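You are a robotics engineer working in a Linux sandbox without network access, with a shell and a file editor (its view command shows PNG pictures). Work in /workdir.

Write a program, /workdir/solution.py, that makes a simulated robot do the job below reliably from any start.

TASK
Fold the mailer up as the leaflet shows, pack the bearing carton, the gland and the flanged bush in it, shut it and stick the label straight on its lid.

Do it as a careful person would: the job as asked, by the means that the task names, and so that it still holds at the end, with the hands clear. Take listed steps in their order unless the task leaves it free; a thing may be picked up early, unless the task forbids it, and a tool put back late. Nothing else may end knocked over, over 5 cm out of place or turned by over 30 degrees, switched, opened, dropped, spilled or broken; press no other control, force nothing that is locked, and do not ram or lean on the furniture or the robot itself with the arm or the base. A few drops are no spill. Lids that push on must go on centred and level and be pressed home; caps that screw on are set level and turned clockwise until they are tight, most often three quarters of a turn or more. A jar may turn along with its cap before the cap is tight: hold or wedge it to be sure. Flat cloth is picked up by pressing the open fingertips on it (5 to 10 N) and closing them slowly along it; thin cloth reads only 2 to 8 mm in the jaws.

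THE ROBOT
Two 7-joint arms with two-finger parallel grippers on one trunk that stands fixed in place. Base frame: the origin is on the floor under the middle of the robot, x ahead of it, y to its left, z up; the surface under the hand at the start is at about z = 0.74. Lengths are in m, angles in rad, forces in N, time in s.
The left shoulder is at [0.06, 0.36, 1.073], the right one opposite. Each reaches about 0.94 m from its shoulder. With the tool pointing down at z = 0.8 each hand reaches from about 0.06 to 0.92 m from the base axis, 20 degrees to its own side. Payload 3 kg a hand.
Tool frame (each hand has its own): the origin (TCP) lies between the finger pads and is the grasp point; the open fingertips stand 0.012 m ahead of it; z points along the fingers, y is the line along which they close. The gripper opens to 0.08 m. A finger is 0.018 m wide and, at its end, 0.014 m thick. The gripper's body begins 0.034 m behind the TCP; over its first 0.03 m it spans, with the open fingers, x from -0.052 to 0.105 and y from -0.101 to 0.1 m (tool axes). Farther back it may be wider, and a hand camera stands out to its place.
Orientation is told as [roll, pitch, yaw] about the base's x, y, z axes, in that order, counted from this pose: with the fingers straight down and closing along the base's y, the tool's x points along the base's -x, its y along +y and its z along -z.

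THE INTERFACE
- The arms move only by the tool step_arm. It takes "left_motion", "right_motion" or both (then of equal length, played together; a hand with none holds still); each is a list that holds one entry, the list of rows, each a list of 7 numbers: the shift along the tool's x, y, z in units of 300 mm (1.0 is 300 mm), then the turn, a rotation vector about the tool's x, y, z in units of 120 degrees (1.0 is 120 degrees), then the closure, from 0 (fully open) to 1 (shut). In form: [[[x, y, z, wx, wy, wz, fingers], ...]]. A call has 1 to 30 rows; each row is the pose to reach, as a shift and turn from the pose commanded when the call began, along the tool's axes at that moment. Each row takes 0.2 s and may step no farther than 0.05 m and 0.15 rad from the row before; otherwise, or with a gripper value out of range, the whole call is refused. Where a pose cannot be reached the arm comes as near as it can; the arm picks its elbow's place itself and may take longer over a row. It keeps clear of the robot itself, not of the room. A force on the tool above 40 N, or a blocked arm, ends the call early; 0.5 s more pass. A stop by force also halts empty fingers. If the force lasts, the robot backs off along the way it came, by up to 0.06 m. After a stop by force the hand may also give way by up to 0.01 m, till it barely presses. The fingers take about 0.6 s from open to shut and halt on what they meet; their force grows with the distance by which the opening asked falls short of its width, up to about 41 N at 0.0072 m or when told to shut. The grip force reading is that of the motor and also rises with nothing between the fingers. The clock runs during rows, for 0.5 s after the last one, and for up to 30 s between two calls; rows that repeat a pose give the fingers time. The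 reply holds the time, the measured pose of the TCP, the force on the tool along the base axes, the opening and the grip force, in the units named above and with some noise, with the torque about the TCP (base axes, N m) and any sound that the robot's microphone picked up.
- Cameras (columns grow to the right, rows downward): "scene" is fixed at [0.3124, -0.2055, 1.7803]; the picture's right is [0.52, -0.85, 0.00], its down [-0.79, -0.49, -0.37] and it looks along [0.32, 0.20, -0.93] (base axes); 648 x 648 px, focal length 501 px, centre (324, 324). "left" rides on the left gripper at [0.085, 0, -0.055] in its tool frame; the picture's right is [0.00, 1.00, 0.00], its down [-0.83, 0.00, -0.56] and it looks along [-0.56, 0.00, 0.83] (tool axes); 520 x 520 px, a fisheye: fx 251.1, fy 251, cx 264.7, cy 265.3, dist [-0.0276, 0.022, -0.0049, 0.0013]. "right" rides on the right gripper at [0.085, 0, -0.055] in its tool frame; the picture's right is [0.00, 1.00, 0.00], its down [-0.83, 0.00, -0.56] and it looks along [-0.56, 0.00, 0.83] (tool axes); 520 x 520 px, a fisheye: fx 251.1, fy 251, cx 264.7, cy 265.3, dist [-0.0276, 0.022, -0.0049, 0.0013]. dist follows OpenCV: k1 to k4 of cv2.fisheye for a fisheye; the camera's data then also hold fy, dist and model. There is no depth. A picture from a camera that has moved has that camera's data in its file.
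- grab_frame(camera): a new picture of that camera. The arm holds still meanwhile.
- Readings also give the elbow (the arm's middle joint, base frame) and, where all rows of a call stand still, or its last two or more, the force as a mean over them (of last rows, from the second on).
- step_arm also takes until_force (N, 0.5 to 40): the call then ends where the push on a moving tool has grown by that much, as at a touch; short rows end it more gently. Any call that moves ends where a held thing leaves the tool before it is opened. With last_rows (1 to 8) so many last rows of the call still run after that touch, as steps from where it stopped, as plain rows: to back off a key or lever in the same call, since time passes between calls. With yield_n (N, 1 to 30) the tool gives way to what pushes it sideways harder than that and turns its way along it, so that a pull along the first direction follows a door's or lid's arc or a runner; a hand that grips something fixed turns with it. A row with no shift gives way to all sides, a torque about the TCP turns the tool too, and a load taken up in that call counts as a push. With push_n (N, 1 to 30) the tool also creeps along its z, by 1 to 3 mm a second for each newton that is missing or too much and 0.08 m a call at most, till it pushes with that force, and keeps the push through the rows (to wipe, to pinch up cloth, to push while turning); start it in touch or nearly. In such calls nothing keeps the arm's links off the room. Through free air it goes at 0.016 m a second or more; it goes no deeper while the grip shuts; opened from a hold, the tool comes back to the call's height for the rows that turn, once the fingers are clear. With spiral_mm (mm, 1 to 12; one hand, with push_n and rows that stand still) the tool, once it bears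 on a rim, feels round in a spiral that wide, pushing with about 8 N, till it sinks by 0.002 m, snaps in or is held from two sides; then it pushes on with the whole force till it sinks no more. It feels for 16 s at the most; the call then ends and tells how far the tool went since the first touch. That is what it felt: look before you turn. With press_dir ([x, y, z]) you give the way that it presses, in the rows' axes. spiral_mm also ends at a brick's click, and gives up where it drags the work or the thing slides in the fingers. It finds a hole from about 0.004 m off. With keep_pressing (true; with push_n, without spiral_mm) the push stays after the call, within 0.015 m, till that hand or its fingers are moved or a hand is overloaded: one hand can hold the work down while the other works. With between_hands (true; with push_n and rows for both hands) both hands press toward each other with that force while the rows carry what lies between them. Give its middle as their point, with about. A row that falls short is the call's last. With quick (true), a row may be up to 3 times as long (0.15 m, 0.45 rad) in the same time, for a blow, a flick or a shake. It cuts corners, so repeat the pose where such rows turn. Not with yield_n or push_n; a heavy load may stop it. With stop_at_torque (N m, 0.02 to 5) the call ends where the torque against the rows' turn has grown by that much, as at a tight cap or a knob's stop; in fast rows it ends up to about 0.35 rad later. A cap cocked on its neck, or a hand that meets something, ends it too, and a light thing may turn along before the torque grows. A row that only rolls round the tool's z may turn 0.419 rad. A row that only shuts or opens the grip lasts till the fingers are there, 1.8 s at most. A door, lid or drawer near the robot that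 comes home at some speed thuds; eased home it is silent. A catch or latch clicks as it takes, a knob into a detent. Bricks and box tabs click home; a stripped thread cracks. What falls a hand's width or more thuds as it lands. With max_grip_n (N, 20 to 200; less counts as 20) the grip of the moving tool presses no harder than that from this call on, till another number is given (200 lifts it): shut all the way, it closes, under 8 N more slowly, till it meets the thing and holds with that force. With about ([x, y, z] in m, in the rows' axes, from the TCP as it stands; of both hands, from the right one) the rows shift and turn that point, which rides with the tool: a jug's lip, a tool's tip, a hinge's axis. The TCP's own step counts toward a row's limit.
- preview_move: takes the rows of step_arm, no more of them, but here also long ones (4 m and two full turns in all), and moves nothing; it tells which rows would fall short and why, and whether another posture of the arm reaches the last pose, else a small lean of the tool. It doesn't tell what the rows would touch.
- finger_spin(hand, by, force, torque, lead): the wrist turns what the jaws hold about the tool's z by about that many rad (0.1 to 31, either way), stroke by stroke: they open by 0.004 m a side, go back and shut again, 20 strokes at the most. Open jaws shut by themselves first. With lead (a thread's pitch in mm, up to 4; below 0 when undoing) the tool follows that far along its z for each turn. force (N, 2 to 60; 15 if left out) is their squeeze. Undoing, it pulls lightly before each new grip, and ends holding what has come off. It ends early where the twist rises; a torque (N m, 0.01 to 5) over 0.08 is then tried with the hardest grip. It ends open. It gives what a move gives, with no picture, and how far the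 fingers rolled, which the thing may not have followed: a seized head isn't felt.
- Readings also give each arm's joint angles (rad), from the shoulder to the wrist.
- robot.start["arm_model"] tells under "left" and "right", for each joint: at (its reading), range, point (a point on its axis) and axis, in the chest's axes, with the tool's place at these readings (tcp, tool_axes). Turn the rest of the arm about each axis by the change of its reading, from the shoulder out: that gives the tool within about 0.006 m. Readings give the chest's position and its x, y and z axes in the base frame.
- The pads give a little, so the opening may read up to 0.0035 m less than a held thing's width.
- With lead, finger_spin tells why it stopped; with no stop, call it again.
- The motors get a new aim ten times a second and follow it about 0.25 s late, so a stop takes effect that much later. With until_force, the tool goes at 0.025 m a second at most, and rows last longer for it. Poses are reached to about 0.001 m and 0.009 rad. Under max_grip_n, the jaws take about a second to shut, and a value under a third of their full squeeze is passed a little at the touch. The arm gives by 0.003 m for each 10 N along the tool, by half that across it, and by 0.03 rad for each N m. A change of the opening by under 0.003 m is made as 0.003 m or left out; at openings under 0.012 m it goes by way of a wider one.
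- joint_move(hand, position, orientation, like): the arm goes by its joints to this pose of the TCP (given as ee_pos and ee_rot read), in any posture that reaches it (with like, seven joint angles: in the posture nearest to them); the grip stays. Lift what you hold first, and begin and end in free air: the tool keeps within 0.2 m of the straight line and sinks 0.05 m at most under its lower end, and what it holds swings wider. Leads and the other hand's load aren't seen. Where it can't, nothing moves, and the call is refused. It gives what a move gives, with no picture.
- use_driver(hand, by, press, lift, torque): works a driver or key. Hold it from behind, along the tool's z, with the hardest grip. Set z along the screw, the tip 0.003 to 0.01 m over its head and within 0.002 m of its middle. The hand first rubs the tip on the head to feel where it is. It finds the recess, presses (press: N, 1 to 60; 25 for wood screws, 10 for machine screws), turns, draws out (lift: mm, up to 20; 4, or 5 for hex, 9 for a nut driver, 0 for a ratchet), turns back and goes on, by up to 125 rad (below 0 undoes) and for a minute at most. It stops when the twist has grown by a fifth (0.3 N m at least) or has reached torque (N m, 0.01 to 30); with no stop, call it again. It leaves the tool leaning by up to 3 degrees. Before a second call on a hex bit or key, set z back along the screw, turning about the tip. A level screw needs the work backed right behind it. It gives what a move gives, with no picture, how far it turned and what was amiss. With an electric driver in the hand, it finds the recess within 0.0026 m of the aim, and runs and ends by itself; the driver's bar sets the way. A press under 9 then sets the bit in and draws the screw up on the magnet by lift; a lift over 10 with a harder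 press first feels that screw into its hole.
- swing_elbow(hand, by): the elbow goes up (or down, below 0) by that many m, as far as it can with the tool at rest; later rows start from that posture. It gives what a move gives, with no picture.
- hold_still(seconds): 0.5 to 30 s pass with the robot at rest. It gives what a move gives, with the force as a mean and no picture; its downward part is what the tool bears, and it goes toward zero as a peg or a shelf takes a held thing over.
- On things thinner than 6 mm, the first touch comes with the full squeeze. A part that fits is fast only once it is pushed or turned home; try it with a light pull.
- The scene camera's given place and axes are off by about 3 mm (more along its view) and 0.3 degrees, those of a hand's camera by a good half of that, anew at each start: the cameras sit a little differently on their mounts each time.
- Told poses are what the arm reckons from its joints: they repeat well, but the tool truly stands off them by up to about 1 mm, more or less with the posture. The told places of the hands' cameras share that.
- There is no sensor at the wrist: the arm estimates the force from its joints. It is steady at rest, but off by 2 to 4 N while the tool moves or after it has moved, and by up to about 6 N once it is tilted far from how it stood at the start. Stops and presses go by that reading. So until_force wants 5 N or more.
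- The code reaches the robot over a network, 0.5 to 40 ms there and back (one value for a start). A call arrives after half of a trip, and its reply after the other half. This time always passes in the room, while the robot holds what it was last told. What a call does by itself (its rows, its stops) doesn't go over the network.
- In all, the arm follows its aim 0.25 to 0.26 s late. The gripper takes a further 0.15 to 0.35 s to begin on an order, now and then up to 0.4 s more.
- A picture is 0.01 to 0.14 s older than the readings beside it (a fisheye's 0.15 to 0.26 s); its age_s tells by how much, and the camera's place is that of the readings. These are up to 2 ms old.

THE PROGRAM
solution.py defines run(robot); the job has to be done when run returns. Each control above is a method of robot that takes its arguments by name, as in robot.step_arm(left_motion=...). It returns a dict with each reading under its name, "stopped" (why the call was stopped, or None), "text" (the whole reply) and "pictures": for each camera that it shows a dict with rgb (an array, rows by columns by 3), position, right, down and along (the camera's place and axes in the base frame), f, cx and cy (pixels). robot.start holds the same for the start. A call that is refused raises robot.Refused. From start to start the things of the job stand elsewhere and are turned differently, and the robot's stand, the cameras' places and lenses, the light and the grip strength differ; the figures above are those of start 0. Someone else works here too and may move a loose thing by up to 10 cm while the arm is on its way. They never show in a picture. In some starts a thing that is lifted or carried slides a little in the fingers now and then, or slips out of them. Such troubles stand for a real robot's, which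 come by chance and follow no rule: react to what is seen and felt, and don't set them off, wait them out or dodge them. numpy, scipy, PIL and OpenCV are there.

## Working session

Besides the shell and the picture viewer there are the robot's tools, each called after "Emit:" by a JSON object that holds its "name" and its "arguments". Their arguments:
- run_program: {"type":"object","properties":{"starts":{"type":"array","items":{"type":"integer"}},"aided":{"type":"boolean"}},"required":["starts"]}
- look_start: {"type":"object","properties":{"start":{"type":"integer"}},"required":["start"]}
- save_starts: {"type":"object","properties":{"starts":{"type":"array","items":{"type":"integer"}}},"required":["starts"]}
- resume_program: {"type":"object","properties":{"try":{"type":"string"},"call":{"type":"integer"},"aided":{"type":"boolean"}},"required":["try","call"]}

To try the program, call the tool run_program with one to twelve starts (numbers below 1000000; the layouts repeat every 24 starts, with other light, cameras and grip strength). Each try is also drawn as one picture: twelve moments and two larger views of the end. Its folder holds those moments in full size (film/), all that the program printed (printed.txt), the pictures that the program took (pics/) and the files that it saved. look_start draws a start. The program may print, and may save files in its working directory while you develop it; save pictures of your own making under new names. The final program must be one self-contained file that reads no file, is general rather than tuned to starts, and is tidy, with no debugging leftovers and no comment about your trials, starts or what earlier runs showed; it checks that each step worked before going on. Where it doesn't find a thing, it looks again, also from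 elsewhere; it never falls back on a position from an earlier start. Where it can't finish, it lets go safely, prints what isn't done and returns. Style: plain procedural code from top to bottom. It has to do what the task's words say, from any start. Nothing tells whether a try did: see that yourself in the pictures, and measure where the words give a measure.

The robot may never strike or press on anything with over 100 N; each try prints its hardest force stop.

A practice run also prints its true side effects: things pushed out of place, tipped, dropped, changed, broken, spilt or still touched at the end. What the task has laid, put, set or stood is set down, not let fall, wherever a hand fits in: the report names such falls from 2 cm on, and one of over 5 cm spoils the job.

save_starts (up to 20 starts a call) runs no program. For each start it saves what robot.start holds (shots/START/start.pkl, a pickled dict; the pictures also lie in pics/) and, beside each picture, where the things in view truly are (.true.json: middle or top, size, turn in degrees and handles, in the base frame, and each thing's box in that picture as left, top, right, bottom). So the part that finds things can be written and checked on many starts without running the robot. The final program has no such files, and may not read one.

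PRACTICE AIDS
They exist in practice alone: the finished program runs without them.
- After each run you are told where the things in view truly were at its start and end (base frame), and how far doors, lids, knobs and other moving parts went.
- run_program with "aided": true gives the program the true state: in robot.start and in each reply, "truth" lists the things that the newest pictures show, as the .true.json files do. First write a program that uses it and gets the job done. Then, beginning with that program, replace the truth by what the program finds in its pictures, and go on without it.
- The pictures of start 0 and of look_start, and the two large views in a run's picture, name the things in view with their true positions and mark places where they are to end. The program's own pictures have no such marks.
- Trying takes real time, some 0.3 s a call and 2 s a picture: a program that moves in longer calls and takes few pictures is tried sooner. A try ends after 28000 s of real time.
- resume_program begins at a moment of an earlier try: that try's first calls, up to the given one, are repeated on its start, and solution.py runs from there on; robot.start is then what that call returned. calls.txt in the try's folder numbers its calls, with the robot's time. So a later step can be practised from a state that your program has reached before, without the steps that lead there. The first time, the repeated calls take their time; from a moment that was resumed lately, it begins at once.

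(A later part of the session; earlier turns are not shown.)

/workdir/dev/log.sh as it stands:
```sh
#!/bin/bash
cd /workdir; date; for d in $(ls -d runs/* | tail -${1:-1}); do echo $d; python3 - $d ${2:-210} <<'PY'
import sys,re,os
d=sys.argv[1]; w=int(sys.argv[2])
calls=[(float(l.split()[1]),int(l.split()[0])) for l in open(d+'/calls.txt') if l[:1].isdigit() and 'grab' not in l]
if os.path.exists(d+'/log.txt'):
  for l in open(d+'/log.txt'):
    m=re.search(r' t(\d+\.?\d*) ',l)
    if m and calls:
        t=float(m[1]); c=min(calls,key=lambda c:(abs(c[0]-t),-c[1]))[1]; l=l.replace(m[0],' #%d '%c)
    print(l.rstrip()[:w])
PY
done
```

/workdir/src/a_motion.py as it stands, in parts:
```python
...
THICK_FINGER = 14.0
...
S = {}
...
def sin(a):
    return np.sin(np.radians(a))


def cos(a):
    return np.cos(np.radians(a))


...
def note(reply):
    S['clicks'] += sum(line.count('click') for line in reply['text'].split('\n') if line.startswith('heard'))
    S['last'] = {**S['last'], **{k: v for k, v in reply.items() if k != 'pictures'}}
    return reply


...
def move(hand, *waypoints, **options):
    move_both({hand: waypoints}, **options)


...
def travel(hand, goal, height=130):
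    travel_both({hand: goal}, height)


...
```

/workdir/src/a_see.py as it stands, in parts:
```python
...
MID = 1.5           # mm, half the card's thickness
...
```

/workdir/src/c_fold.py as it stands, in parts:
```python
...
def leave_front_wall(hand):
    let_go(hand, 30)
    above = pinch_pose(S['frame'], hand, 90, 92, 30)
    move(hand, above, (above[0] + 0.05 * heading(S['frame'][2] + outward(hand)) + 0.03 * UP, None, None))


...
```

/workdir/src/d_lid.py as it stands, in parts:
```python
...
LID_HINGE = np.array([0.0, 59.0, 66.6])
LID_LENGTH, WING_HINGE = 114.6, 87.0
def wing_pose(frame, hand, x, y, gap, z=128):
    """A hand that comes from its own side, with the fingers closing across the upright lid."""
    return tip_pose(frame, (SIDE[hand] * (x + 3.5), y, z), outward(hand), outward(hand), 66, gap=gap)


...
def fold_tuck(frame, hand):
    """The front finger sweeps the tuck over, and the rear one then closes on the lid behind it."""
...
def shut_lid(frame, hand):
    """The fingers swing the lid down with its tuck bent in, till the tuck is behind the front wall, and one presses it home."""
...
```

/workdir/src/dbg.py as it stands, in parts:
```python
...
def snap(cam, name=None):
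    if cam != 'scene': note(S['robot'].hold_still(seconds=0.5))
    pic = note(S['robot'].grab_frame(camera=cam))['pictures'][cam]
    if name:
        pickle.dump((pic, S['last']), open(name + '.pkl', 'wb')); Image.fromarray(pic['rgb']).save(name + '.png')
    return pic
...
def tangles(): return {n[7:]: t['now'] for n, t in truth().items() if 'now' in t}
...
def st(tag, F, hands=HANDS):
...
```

```bash
cd /workdir && grep -n -A16 "^def attempt" src/a_see.py; grep -n -A6 "^def lb" src/dbg.py; grep -n "^STOP" runs/152_start148/log.txt | cut -c1-600; awk -F'[ :]' '$1>=375 && $1<=394' runs/152_start148/calls.txt | tr '\n' ';'; ls runs/152_start148/film
```

```text
331:def attempt(step, frame, hand):
332-    """Does a step with one hand. If that is stopped, the hand backs off and the other one takes its place again."""
333-    hold = S['aim'][OTHER[hand]]
334-    try:
335-        step(frame, hand)
336-    except Trouble as trouble:
337-        print('Backing off, as %s.' % trouble); log('ATTEMPT', step.__name__, trouble)
338-        back_off(hand)
339-        play({OTHER[hand]: [hold]}, 12, 3)
340-        if 'out of reach' in str(trouble):
341-            reset_posture(hand)
342-
343-
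344-def square_to_robot(frame):
345-    return max(0.44, frame[0]), frame[1], -90.0
346-
347-
125:def lb(tag,F=None): pass
126-def force(hand): return np.array(S['last'][hand + '_wrist_force'])
127-def borrow(run, todo, **extra):
128-    f=open('/workdir/runs/%s/aims.pkl'%run,'rb'); best=None
129-    while best is None or best.get('todo')!=todo: best=pickle.load(f)[2]
130-    aim=S['aim']; S.update(best); S['aim']=aim; S['unsure']=set(HANDS); S['mount']={h:np.zeros(6) for h in HANDS}
131-    S['room']=np.load('/workdir/runs/%s/room.npy'%run).astype(np.float32); np.save('room.npy',S['room'].astype(np.float16)); S.update(extra)
143:STOP stopped in row 1 (right hand): the force on the tool passed its limit at 40 N (the reading [] [[-2.114, 0.588, 1.957, 2.539, -0.668, 0.967, 0.333], [-0.209, 0.22, 0.218, 2.501, -0.96, 0.501, -0.583]]
375 654.2 s step_arm;376 654.9 s step_arm;377 656.0 s step_arm;378 657.7 s step_arm;379 659.0 s step_arm;380 660.8 s step_arm;381 661.8 s hold_still;382 661.8 s grab_frame;383 665.4 s step_arm;384 667.1 s step_arm;385 669.0 s step_arm;386 670.5 s step_arm;387 674.0 s step_arm;388 675.7 s step_arm;389 677.5 s step_arm;390 680.0 s step_arm;391 680.7 s step_arm;392 681.7 s hold_still;393 681.7 s grab_frame;394 682.8 s hold_still;00_0s.png
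01_32s.png
02_67s.png
03_93s.png
04_134s.png
05_169s.png
06_236s.png
07_300s.png
08_417s.png
09_514s.png
10_674s.png
11_732s.png
```

```bash
cd /workdir && sed -n 1,124p src/dbg.py | cut -c1-210; cat dev/b.sh; cat src/t1.py
```

```text
import pickle
SHOW=('none',)
from PIL import Image
def log(*a):
    with open('log.txt', 'a') as f: f.write(' '.join(str(x) for x in a) + '\n')
def report(stop, reply, options):
    if 'until_force' not in options or 'limit' in stop or 'reach' in stop:
        log('STOP', stop[:90], [l[40:200] for l in reply['text'].split('\n') if 'out of reach' in l], [reply[h+'_joint angles'] for h in HANDS])
def snap(cam, name=None):
    if cam != 'scene': note(S['robot'].hold_still(seconds=0.5))
    pic = note(S['robot'].grab_frame(camera=cam))['pictures'][cam]
    if name:
        pickle.dump((pic, S['last']), open(name + '.pkl', 'wb')); Image.fromarray(pic['rgb']).save(name + '.png')
    return pic
def truth(): return {t['name']: t for t in S['last'].get('truth', [])}
def tangles(): return {n[7:]: t['now'] for n, t in truth().items() if 'now' in t}
PAN = {'front wall': (None, (0, -59), (-1, 0), (0, -91.3)), 'back wall': (None, (0, 59), (1, 0), (0, 91.6)),
       'lid': ('back wall', (0, 124.1), (1, 0), (0, 181.4)), 'tuck flap': ('lid', (0, 238.7), (1, 0), (0, 267.7))}
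for s_, n_ in ((1, 'right'), (-1, 'left')):
    PAN[n_ + ' outer wall'] = (None, (s_ * 98.3, 0), (0, -s_), (s_ * 131, 0))
    PAN[n_ + ' wall top'] = (n_ + ' outer wall', (s_ * 163.3, 0), (0, -s_), (s_ * 166.8, 0))
    PAN[n_ + ' inner wall'] = (n_ + ' wall top', (s_ * 170, 0), (0, -s_), (s_ * 202.2, 0))
    PAN[n_ + ' front ear'] = ('front wall', (s_ * 94.9, -92.2), (0, -s_), (s_ * 121.3, -90.1))
    PAN[n_ + ' back ear'] = ('back wall', (s_ * 94.9, 92.3), (0, -s_), (s_ * 121.3, 90.2))
    PAN[n_ + ' lid wing'] = ('lid', (s_ * 86.9, 179.9), (0, -s_), (s_ * 111, 182.1))
def fkp(name, A, pt):
    pt = np.array(pt, float)
    while name:
        par, pv, ax, _ = PAN[name]; pv = np.array([*pv, 1.5])
        pt = pv + turn([*ax, 0.0], A[name]) @ (pt - pv); name = par
    return pt
def true_frame():
    Tt = truth(); A = tangles(); a = []; b = []
    if 'mailer' in Tt: a.append([0, 0, 1.5]); b.append(Tt['mailer']['centre'])
    for n in A:
        for key, pt, nm in (('pivot', PAN[n][1], PAN[n][0]), ('centre', PAN[n][3], n)):
            try: a.append(fkp(nm, A, [*pt, 1.5])); b.append(Tt['mailer ' + n][key])
            except KeyError: pass
    if not a: return None
    a = np.array(a)[:, :2] / 1000; b = np.array(b)[:, :2]; am = a.mean(0); bm = b.mean(0); a -= am; b = b - bm
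    y = np.degrees(np.arctan2((a[:, 0] * b[:, 1] - a[:, 1] * b[:, 0]).sum(), (a * b).sum())) if np.abs(a).max() > 0.04 else Tt['mailer']['yaw']
    return (*(bm - turn(UP, y)[:2, :2] @ am), y)
def short(n): return {'lid': 'lid', 'tuck flap': 'tuck'}.get(n) or ''.join(w[0] for w in n.split())
def st(tag, F, hands=HANDS):
    out = [tag, 't%.1f' % S['last']['time']]
    for h in hands:
        out.append('%s(%.1f %.1f %.1f) F(%.0f %.0f %.0f) g%.1f' % (h[0].upper(), *local(F, measured(h)[0]), *(force(h) @ turn(UP, F[2])), opening(h)))
    G = true_frame()
    if G: out.append('M(%.1f %.1f %.1f)' % (*local(F, [*G[:2], 0])[:2], wrap(G[2] - F[2])))
    m = truth().get('mailer')
    if m and m['tilt']: out.append('tilt%d' % m['tilt'])
    out.append(' '.join('%s=%.0f' % (short(n), a) for n, a in sorted(tangles().items()) if abs(a) >= 1.5 and (short(n) in SHOW or not SHOW)))
    out += [l[:50] for l in S['last']['text'].split('\n') if 'click' in l or 'thud' in l or 'crack' in l]
    log(*out); remember()
KEEP=('aim','mount','angles','folds','parts','frame','edge','label','work','todo')
def remember():
    with open('aims.pkl', 'ab') as f: pickle.dump((S['last']['time'], np.r_[measured('left')[0], measured('right')[0]], {k:S[k] for k in KEEP if k in S}), f)
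def recall(slack=0.35):
    import glob,os
    now = np.r_[measured('left')[0], measured('right')[0]]
    for path in sorted(glob.glob('/workdir/runs/*/aims.pkl'))[::-1]:
        f = open(path, 'rb'); best=None
        while True:
            try: t, p, aim = pickle.load(f)
            except EOFError: break
            if abs(t - S['last']['time']) < 0.35 and np.abs(p - now).max() < 0.001: best=aim
        if best:
            S.update(best); S.setdefault("folds",dict(S["angles"])); S['room']=np.load(os.path.dirname(path)+'/room.npy').astype(np.float32); np.save('room.npy',S['room'].astype(np.float16)); return
    log('NO AIM FOUND')
def stage(steps):
    S['todo']=len(steps); np.save('room.npy',S['room'].astype(np.float16)); st('== STAGE done, %d left'%len(steps),S['frame'],[])
    if len(steps)<=STOP_AT: del steps[:]
STOP_AT=0; FIRST=None
def resumed(steps):
    if S['last']['time'] < 1: return steps
    recall(); steps=steps[len(steps)-S['todo']:]
    if FIRST: steps[0]=('first',FIRST)
    return steps
def failed(e):
    log('TROUBLE', e); st('trouble',S.get('frame',BASE)); snap('scene', 'trouble')
COUNT=[0]
def keep(pictures,tag,extra=None):
    remember(); COUNT[0]+=1; raw=[{k:v for k,v in p.items() if k in ('rgb','position','right','down','along','f','fy','cx','cy','dist','hand','age_s')} for p in pictures]
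    pickle.dump((raw,S['last'],{k:S[k] for k in KEEP if k in S},extra),open('v%02d_%s.pkl'%(COUNT[0],tag),'wb')); return 'v%02d'%COUNT[0]
def mine(n): return n.replace(' flap','').replace('lid wing','wing')
def true_angles():
    A={mine(n):a for n,a in tangles().items()}; return A
def vet(pictures,frame,fitted,options,misfits):
    guess=options[int(np.argmin(misfits))]; n=keep(pictures,'mailer',options); G=true_frame(); m='fit '+'/'.join('%.0f'%(1000*v) for v in misfits)
    if not G: log(n,'t%.1f'%S['last']['time'],m,np.round(frame,4),' '.join('%s=%.0f'%(short(k),a) for k,a in fitted.items() if abs(a-guess[k])>3)); return
    A=true_angles(); e=[*local(G,[*frame[:2],0])[:2],wrap(frame[2]-G[2])]
    log(n,''.join(p['hand'][0] for p in pictures),'t%.1f'%S['last']['time'],m,'err(%.1f %.1f %.1f)'%tuple(e),'moved %.1f'%apart(G,S.get('frame',G)),' '.join('%s=%.0f/%s'%(short(k),a,'%.0f'%A[k] if k in A else '
def vet_part(pictures,name,score,frame):
    n=keep(pictures,'part',name); t=truth().get(name); k=PART_CORNERS[name]
    log(n,name,'%.2f'%score,np.round(frame,3),t and 'err(%.1f %.1f %.0f) tilt %d'%(*(np.array(frame[:2])-t['centre'][:2])*1000,wrap(frame[2]-t['yaw']-90,360/k) if k else 0,t['tilt']))
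def vet_label(pictures,score,frame):
    n=keep(pictures,'label'); t=truth().get('label')
    log(n,'label %.2f'%score,np.round(frame,3),t and 'err(%.1f %.1f %.1f)'%(*local((*t['centre'][:2],t['yaw']),[*frame[:2],0])[:2],wrap(frame[2]-t['yaw'])))
def where():
    T=truth(); F=true_frame() or S['frame']; log('parts',[(n[0],*np.round(local(F,T[n]['centre'])).astype(int).tolist(),T[n].get('tilt')) for n in PART_WIDTH if n in T])
def lab(tag,F):
    snap('right','label_'+tag); t=truth().get('label'); G=true_frame() or F
    log('label',tag,'t%.1f'%S['last']['time'],'g%.1f'%opening('right'),t and (np.round(local(G,t['centre']),1).tolist(),round(float(wrap(t['yaw']-G[2])),1),t['tilt'],t['foot_top_z']),tangles().get('lid')); reme
def hz():
    t=truth().get('mailer front wall')
    return t and round((t['handles'][0][2] if 'handles' in t else t['centre'][2])*1000-741.5,1)
def see():
    snap('scene'); snap('left'); snap('right'); return true_frame()
def tab(n='left'):
    A=tangles(); 
    try:
        b,t,i=A[n+' outer wall'],A[n+' wall top'],A[n+' inner wall']; a=b+t+i
        return ' [%.1f %.1f %.1f tabX %.1f z %.1f]'%(b,t,i,98.3+65*cos(b)+6.7*cos(b+t)+66*cos(a),1.5+65*sin(b)+6.7*sin(b+t)+66*sin(a))
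    except KeyError: return ''
def tilt_of(F,h):
    R=turn(UP,F[2]).T@measured(h)[1]
    return -np.degrees(np.arctan2(R[1,2],-R[2,2]))
def walls(F):
    A=tangles(); T=truth(); bw=A.get('back wall')
    if bw is None:
        for n in ('left','right'):
            e=T.get('mailer %s back ear'%n)
            if e: a=np.array(e['axis'])*np.sign(e['axis'][2])@turn(UP,F[2]); bw=np.degrees(np.arctan2(a[2],a[1]))
    return ' fw %.1f bw %.1f'%(A.get('front wall',0),bw or 0)
#!/bin/bash
cd /workdir; dev/mk.sh src/a_motion.py src/a_see.py src/b_carry.py src/c_fold.py src/d_lid.py src/e_label.py src/dbg.py "$@"
def stand_clear(): pass
STOP_AT=2
def recall():
    borrow('127_start95',3,frame=(0.484,0.118,-90.6),work=(0.485,0.12,-90.0),parts={'flanged bush':(0.552,0.42,0),'bearing carton':(0.631,0.339,178.0)})
def FIRST():
    del PACKING['gland']; log(S['last']['left_joint angles'],S['last']['right_joint angles']); st('go',S['frame']); pack()
```

```bash
cd /workdir && cat > src/t2.py <<'EOF'
def stand_clear(): pass
STOP_AT=1
SHOW=('rlw','llw','lid','tuck')
def FIRST():
    frame=S['frame']; hand='right'
    def sweep(angle, z=128):
        return wing_pose(frame, hand, WING_HINGE + 44 * cos(angle) + MID * sin(angle),
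                         LID_HINGE[1] - 44 * sin(angle) + MID * cos(angle) + THICK_FINGER + 20, 40, z)
    def ang(tag):
        snap('scene'); st(tag+' %s'%tangles().get('right lid wing'),frame,['right'])
    travel(hand, wing_pose(frame, hand, 175, 110, 40), 190)
    move(hand, sweep(-20), step=25)
    move(hand, *[sweep(angle) for angle in (0, 15, 30, 45)], step=12)
    for last,wait in ((18,20),(14,20),(0,0),(0,3),(0,6)):
        move(hand, *[sweep(angle) for angle in (60, 75, 90)], step=12)
        move(hand, wing_pose(frame, hand, 62, 49, 40), step=8)
        move(hand, *[wing_pose(frame, hand, 62, 58 - max(gap,last) * 9 / 40, max(gap,last)) for gap in (32, 24, 16, 8, 0, 0)], max_grip_n=200)
        if wait:
            note(S['robot'].hold_still(seconds=wait)); ang('held %d %d'%(last,wait))
        move(hand, *[wing_pose(frame, hand, 62, 58 - max(gap,last) * 9 / 40, max(gap,last)) for gap in (12, 12, 24, 40, 40)])
        move(hand, wing_pose(frame, hand, 130, 49, 40), step=14); ang('rest')
EOF
dev/b.sh src/t2.py
```

```text
(no output)
```

Emit:
{"name": "resume_program", "arguments": {"try": "151_start132", "call": 357, "aided": true}}

```text
start 132: the program ran to its end; ended at 717 s after 41 calls; force stops 0; side effects: sp box front is still touched; picture: runs/153_start132/film.png
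truly, at the start (base frame, m): mailer middle [0.598, -0.088, 0.741], turned 118.0 degrees; bearing carton middle [0.499, 0.232, 0.748], turned -119.0 degrees; mailer inside top [0.595, -0.09, 0.743], turned 118.0 degrees; gland middle [0.769, 0.194, 0.748], turned 0.0 degrees; flanged bush middle [0.595, 0.238, 0.749], turned 178.0 degrees; label middle [0.578, -0.388, 0.815], turned -89.0 degrees; mailer back wall middle [0.518, -0.132, 0.741], turned to -0.0 degrees (shut 90.0, open 0.0); mailer lid middle [0.439, -0.174, 0.741], turned to -0.0 degrees (shut 90.0, open 0.0); mailer left lid wing middle [0.491, -0.272, 0.741], turned to 0.0 degrees (shut 90.0, open 0.0); mailer left back ear middle [0.576, -0.238, 0.741], turned to 0.0 degrees (shut 90.0, open 0.0); mailer tuck flap middle [0.363, -0.215, 0.741], turned to -0.0 degrees (shut 90.0, open 0.0); mailer left outer wall middle [0.66, -0.204, 0.741], turned to -0.0 degrees (shut 90.0, open 0.0); mailer left wall top middle [0.677, -0.235, 0.741], turned to 0.0 degrees (shut 90.0, open 0.0); mailer right lid wing middle [0.385, -0.077, 0.741], turned to 0.0 degrees (shut 90.0, open 0.0); mailer right back ear middle [0.461, -0.024, 0.741], turned to 0.0 degrees (shut 90.0, open 0.0); label feeder middle [0.621, -0.387, 0.777], turned -89.0 degrees
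truly, at the end (base frame, m): mailer middle [0.526, 0.086, 0.741], turned -90.0 degrees; bearing carton middle [0.523, 0.085, 0.751], turned -89.0 degrees; mailer inside top [0.53, 0.086, 0.743], turned -90.0 degrees; gland middle [0.503, 0.134, 0.751], turned 29.0 degrees; flanged bush middle [0.505, 0.034, 0.752], turned -177.0 degrees; label middle [0.578, -0.388, 0.815], turned -89.0 degrees; mailer left front ear middle [0.492, 0.181, 0.773], turned to 89.5 degrees (shut 90.0, open 0.0); mailer left inner wall middle [0.526, 0.177, 0.775], turned to 90.0 degrees (shut 90.0, open 0.0); mailer left wall top middle [0.526, 0.181, 0.807], turned to 89.4 degrees (shut 90.0, open 0.0); mailer right lid wing middle [0.564, 0.005, 0.865], turned to 103.4 degrees (shut 90.0, open 0.0); mailer left outer wall middle [0.525, 0.185, 0.774], turned to 89.6 degrees (shut 90.0, open 0.0); mailer front wall middle [0.466, 0.086, 0.774], turned to 89.0 degrees (shut 90.0, open 0.0); mailer left back ear middle [0.559, 0.181, 0.773], turned to 89.5 degrees (shut 90.0, open 0.0); mailer right wall top middle [0.526, -0.009, 0.807], turned to 89.1 degrees (shut 90.0, open 0.0); mailer right back ear middle [0.559, -0.009, 0.773], turned to 89.5 degrees (shut 90.0, open 0.0); mailer right outer wall middle [0.526, -0.013, 0.774], turned to 89.6 degrees (shut 90.0, open 0.0)
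truly, parts that move: mailer back wall turns from 90 (shut) to 0 (open) degrees: -0 at the start, -0.1 to 90.2 on the way, 89.8 at the end; mailer lid turns from 90 (shut) to 0 (open) degrees: -0 at the start, -2.5 to 2.2 on the way, -0.7 at the end; mailer left lid wing turns from 90 (shut) to 0 (open) degrees: 0 at the start, 0 to 1.4 on the way, 1.3 at the end; mailer left back ear turns from 90 (shut) to 0 (open) degrees: 0 at the start, 0 to 172 on the way, 89.5 at the end; mailer tuck flap turns from 90 (shut) to 0 (open) degrees: -0 at the start, -0 to -0 on the way, 0 at the end; mailer left outer wall turns from 90 (shut) to 0 (open) degrees: -0 at the start, -0 to 90.4 on the way, 89.6 at the end; mailer left wall top turns from 90 (shut) to 0 (open) degrees: 0 at the start, 0 to 98.5 on the way, 89.4 at the end; mailer right lid wing turns from 90 (shut) to 0 (open) degrees: 0 at the start, 0 to 172 on the way, 103.4 at the end
The mailer is folded, packed, shut and labelled.
```

```bash
cd /workdir && dev/log.sh 1 170
```

```text
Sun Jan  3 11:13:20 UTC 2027
runs/153_start132
held 18 20 149.8 #364 R(77.4 53.8 132.7) F(-0 -3 1) g16.5 M(-1.2 -0.5 0.6) rlw=150
rest 89.5 #367 R(143.6 49.1 132.3) F(-1 -3 1) g40.3 M(-0.7 -1.2 0.2) rlw=90
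held 14 20 156.1 #372 R(75.3 55.1 133.2) F(-0 -4 1) g14.3 M(-0.6 -1.3 0.1) rlw=156
rest 93.6 #375 R(144.3 49.3 132.7) F(-2 -3 1) g40.6 M(-0.5 -1.2 0.1) rlw=94
rest 97.7 #381 R(143.4 49.1 132.5) F(-3 -3 -0) g40.0 M(-0.5 -1.3 0.1) rlw=98
held 0 3 172.0 #386 R(75.8 57.5 133.3) F(-0 -4 0) g5.3 M(-0.3 -1.2 -0.3) rlw=172
rest 102.3 #389 R(144.3 48.7 132.9) F(-2 -5 1) g39.8 M(-0.4 -1.6 -0.2) rlw=102
held 0 6 172.0 #394 R(75.5 58.1 133.0) F(-2 -5 1) g5.3 M(-0.4 -1.1 -0.3) rlw=172
rest 103.4 #397 R(144.0 49.0 132.6) F(-1 -3 0) g39.8 M(-0.3 -1.5 -0.2) rlw=103
== STAGE done, 1 left #397 M(-0.3 -1.5 -0.2) rlw=103
```

```bash
cd /workdir && cat > src/t2.py <<'EOF'
def stand_clear(): pass
STOP_AT=1
SHOW=('rlw','llw','lid','tuck')
def fold_wing(frame, hand):
    last=14 if hand=='right' else 0
    def sweep(angle, z=128):
        return wing_pose(frame, hand, WING_HINGE + 44 * cos(angle) + MID * sin(angle),
                         LID_HINGE[1] - 44 * sin(angle) + MID * cos(angle) + THICK_FINGER + 20, 40, z)
    travel(hand, wing_pose(frame, hand, 175, 110, 40), 190)
    move(hand, sweep(-20), step=25); st('behind', frame)
    move(hand, *[sweep(angle) for angle in (0, 15, 30, 45)], step=12); st('45', frame)
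    move(hand, *[sweep(angle) for angle in (60, 75, 90)], step=12); st('90', frame)
    move(hand, wing_pose(frame, hand, 62, 49, 40), step=8); st('in', frame)
    move(hand, *[wing_pose(frame, hand, 62, 58 - gap * 9 / 40, gap) for gap in np.maximum((32, 24, 16, 8, 0, 0),last)], max_grip_n=200); st('squeezed', frame)
    snap('scene')
def leave_wing(frame, hand):
    move(hand, *[wing_pose(frame, hand, 62, 58 - gap * 9 / 40, gap) for gap in (14, 14, 24, 40, 40)]); st('opened', frame)
    move(hand, wing_pose(frame, hand, 130, 49, 40), step=14); st('rest', frame)
def FIRST():
    frame = S['frame']; snap('scene')
    fold_wing(frame, 'right')
    leave_front_wall('left')
    fold_wing(frame, 'left')
    leave_wing(frame, 'left')
    fold_tuck(frame, 'left')
    leave_wing(frame, 'right')
    shut_lid(frame, 'left')
EOF
dev/b.sh src/t2.py
```

```text
(no output)
```

Emit:
{"name": "resume_program", "arguments": {"try": "151_start132", "call": 357, "aided": true}}

```text
start 132: the program ran to its end; ended at 657 s after 24 calls; force stops 1, the hardest at 45 N; side effects: sp box lid is still touched; sp box flap is still touched; sp box right dust is still touched; picture: runs/154_start132/film.png
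truly, at the start (base frame, m): mailer middle [0.598, -0.088, 0.741], turned 118.0 degrees; bearing carton middle [0.499, 0.232, 0.748], turned -119.0 degrees; mailer inside top [0.595, -0.09, 0.743], turned 118.0 degrees; gland middle [0.769, 0.194, 0.748], turned 0.0 degrees; flanged bush middle [0.595, 0.238, 0.749], turned 178.0 degrees; label middle [0.578, -0.388, 0.815], turned -89.0 degrees; mailer back wall middle [0.518, -0.132, 0.741], turned to -0.0 degrees (shut 90.0, open 0.0); mailer lid middle [0.439, -0.174, 0.741], turned to -0.0 degrees (shut 90.0, open 0.0); mailer left lid wing middle [0.491, -0.272, 0.741], turned to 0.0 degrees (shut 90.0, open 0.0); mailer left back ear middle [0.576, -0.238, 0.741], turned to 0.0 degrees (shut 90.0, open 0.0); mailer tuck flap middle [0.363, -0.215, 0.741], turned to -0.0 degrees (shut 90.0, open 0.0); mailer left outer wall middle [0.66, -0.204, 0.741], turned to -0.0 degrees (shut 90.0, open 0.0); mailer left wall top middle [0.677, -0.235, 0.741], turned to 0.0 degrees (shut 90.0, open 0.0); mailer right lid wing middle [0.385, -0.077, 0.741], turned to 0.0 degrees (shut 90.0, open 0.0); mailer right back ear middle [0.461, -0.024, 0.741], turned to 0.0 degrees (shut 90.0, open 0.0); label feeder middle [0.621, -0.387, 0.777], turned -89.0 degrees
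truly, at the end (base frame, m): label middle [0.578, -0.388, 0.815], turned -89.0 degrees; mailer right lid wing middle [0.581, 0.01, 0.863], turned to 172.0 degrees (shut 90.0, open 0.0); mailer lid middle [0.562, 0.07, 0.863], turned to 10.2 degrees (shut 90.0, open 0.0); mailer tuck flap middle [0.54, 0.062, 0.946], turned to 13.5 degrees (shut 90.0, open 0.0); mailer right wall top middle [0.552, -0.035, 0.807], turned to 88.7 degrees (shut 90.0, open 0.0); mailer right back ear middle [0.582, -0.024, 0.773], turned to 89.5 degrees (shut 90.0, open 0.0); mailer right inner wall middle [0.551, -0.031, 0.775], turned to 90.6 degrees (shut 90.0, open 0.0); mailer right outer wall middle [0.553, -0.038, 0.775], turned to 89.6 degrees (shut 90.0, open 0.0); mailer back wall middle [0.574, 0.075, 0.775], turned to 91.2 degrees (shut 90.0, open 0.0); mailer left lid wing middle [0.523, 0.174, 0.864], turned to 1.4 degrees (shut 90.0, open 0.0); mailer right front ear middle [0.521, -0.046, 0.773], turned to 89.5 degrees (shut 90.0, open 0.0); mailer front wall middle [0.464, 0.034, 0.774], turned to 89.5 degrees (shut 90.0, open 0.0); mailer left wall top middle [0.486, 0.144, 0.807], turned to 89.1 degrees (shut 90.0, open 0.0); mailer left inner wall middle [0.488, 0.14, 0.775], turned to 90.3 degrees (shut 90.0, open 0.0); mailer left outer wall middle [0.485, 0.147, 0.775], turned to 89.6 degrees (shut 90.0, open 0.0); leaflet middle [0.978, 0.022, 0.873], turned -73.0 degrees
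truly, parts that move: mailer back wall turns from 90 (shut) to 0 (open) degrees: -0 at the start, -0 to 91.2 on the way, 91.2 at the end; mailer lid turns from 90 (shut) to 0 (open) degrees: -0 at the start, -2.3 to 10.2 on the way, 10.2 at the end; mailer left lid wing turns from 90 (shut) to 0 (open) degrees: 0 at the start, 0 to 6.8 on the way, 1.4 at the end; mailer left back ear turns from 90 (shut) to 0 (open) degrees: 0 at the start, 0 to 0 on the way, 0 at the end; mailer tuck flap turns from 90 (shut) to 0 (open) degrees: -0 at the start, -0.5 to 27.7 on the way, 13.5 at the end; mailer left outer wall turns from 90 (shut) to 0 (open) degrees: -0 at the start, -0 to 89.6 on the way, 89.6 at the end; mailer left wall top turns from 90 (shut) to 0 (open) degrees: 0 at the start, 0 to 89.4 on the way, 89.1 at the end; mailer right lid wing turns from 90 (shut) to 0 (open) degrees: 0 at the start, 0 to 172 on the way, 172 at the end
Stopped, as a move was stopped: stopped in row 2 (left hand): the force on the tool passed its limit at 45 N (the readings are from after the stop); the commanded pose is now the measured one. Not done: first, sticking the label on.
```

```bash
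cd /workdir && dev/log.sh 1 190 | sed -E 's/ F\([-0-9 ]*\) g/ g/g'
```

```text
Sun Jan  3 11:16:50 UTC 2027
runs/154_start132
behind #360 L(-76.9 -60.9 51.8) g2.8 R(142.8 109.7 132.3) g39.8 M(-0.1 -1.6 -0.1)
45 #361 L(-77.4 -61.5 51.8) g2.8 R(135.6 63.8 132.6) g39.5 M(-0.8 -2.3 -0.2) tilt1 rlw=22
90 #362 L(-77.5 -61.2 51.9) g2.8 R(104.0 49.6 132.6) g39.8 M(-1.2 -1.7 0.2) tilt1 rlw=85
in #363 L(-77.1 -61.1 51.8) g2.8 R(76.5 48.5 133.1) g40.0 M(-1.7 0.2 1.1) lid=-2 rlw=125
squeezed #364 L(-77.0 -61.2 51.8) g2.8 R(77.2 55.3 133.3) g13.7 M(-1.2 -0.5 0.6) rlw=156
behind #369 L(-142.1 109.6 132.3) g39.8 R(76.7 55.0 132.8) g14.0 M(-1.8 0.9 0.1) rlw=154
45 #370 L(-133.6 63.0 132.9) g39.8 R(76.5 55.0 132.6) g13.7 M(5.9 -7.6 8.4) llw=6 rlw=162
90 #371 L(-104.0 47.9 132.7) g39.8 R(77.6 55.8 132.8) g14.0 M(18.9 -13.7 15.2) llw=3 lid=2 rlw=172
in #372 L(-83.1 49.3 133.3) g39.5 R(83.3 57.5 132.8) g15.7 M(40.6 -10.9 17.0) llw=3 rlw=172
squeezed #373 L(-81.4 56.9 134.0) g0.0 R(84.0 58.0 132.9) g14.6 M(41.1 -11.1 14.6) llw=7 rlw=172
opened #375 L(-81.1 49.7 134.0) g39.2 R(82.7 57.4 132.8) g15.7 M(41.8 -10.6 16.8) llw=6 rlw=172
rest #376 L(-144.8 49.0 132.8) g40.0 R(76.6 55.1 132.8) g15.1 M(35.5 -15.2 16.1) rlw=172
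behind #377 L(0.6 133.1 227.8) g75.6 R(76.3 54.9 132.8) g14.6 M(33.7 -16.0 14.6) lid=-2 rlw=172
70 #378 L(1.1 60.8 192.8) g75.9 R(75.5 52.8 132.7) g17.1 M(32.4 -8.5 19.2) tilt1 lid=8 rlw=172 tuck=15
110 #379 L(1.5 60.0 173.2) g77.8 R(77.1 52.8 130.8) g17.4 M(33.1 -7.3 19.6) lid=9 rlw=172 tuck=28
STOP stopped in row 2 (left hand): the force on the tool passed its limit at 45 N (the readings [] [[-0.319, 0.967, 1.007, 1.468, -0.398, 1.618, -0.833], [-0.168, 0.682, 0.641, 2.011, 1.429,
TROUBLE a move was stopped: stopped in row 2 (left hand): the force on the tool passed its limit at 45 N (the readings are from after the stop); the commanded pose is now the measured one
trouble #380 L(-1.2 59.3 175.8) g68.0 R(76.5 50.7 131.5) g17.4 M(31.3 -8.7 20.0) lid=10 rlw=172 tuck=14
```

```bash
cd /workdir && python3 dev/strip.py && wc solution.py && grep -n "^# -----" solution.py && sed -n 1,22p solution.py
```

```text
undefined set()
unused set()
semicolons []
1583 lines; longest 163
 1582 10004 77526 solution.py
31:# ---------------------------------------------------------------- geometry
74:# ---------------------------------------------------------------- moving
255:# ---------------------------------------------------------------- seeing
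360:# ---------------------------------------------------------------- seeing the mailer
461:# ---------------------------------------------------------------- seeing the table, the parts and the label
560:# ---------------------------------------------------------------- looking
679:# ---------------------------------------------------------------- the flat blank and its surroundings
835:# ---------------------------------------------------------------- the parts
945:# ---------------------------------------------------------------- folding
1280:# ---------------------------------------------------------------- packing
1354:# ---------------------------------------------------------------- the lid
1446:# ---------------------------------------------------------------- the label
1557:# ---------------------------------------------------------------- the job
import re
from itertools import product

import numpy as np
import cv2
from scipy.spatial.transform import Rotation as Rot

HANDS = ('left', 'right')
SIDE = {'left': -1, 'right': 1}
OTHER = {'left': 'right', 'right': 'left'}
TABLE = 0.74
UP = np.array([0.0, 0.0, 1.0])
DOWN_POSE = np.diag([-1.0, 1.0, -1.0])
TIP = 12.0          # mm from the TCP to the fingertips
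HALF_FINGER = 8.8   # mm, half a finger's width
THICK_FINGER = 14.0
WORKING = {'left': [0.25, 0.2, 0.0, 2.0, 0.0, 1.0, 0.25], 'right': [-0.25, 0.2, 0.0, 2.0, 0.0, 1.0, -0.25]}     # joint angles: elbows up
HOLDING = {**WORKING, 'left': [-1.1, 0.8, 1.05, 1.9, -0.75, 1.1, 0.0]}                                          # the left elbow out
S = {}


class Trouble(Exception):
```

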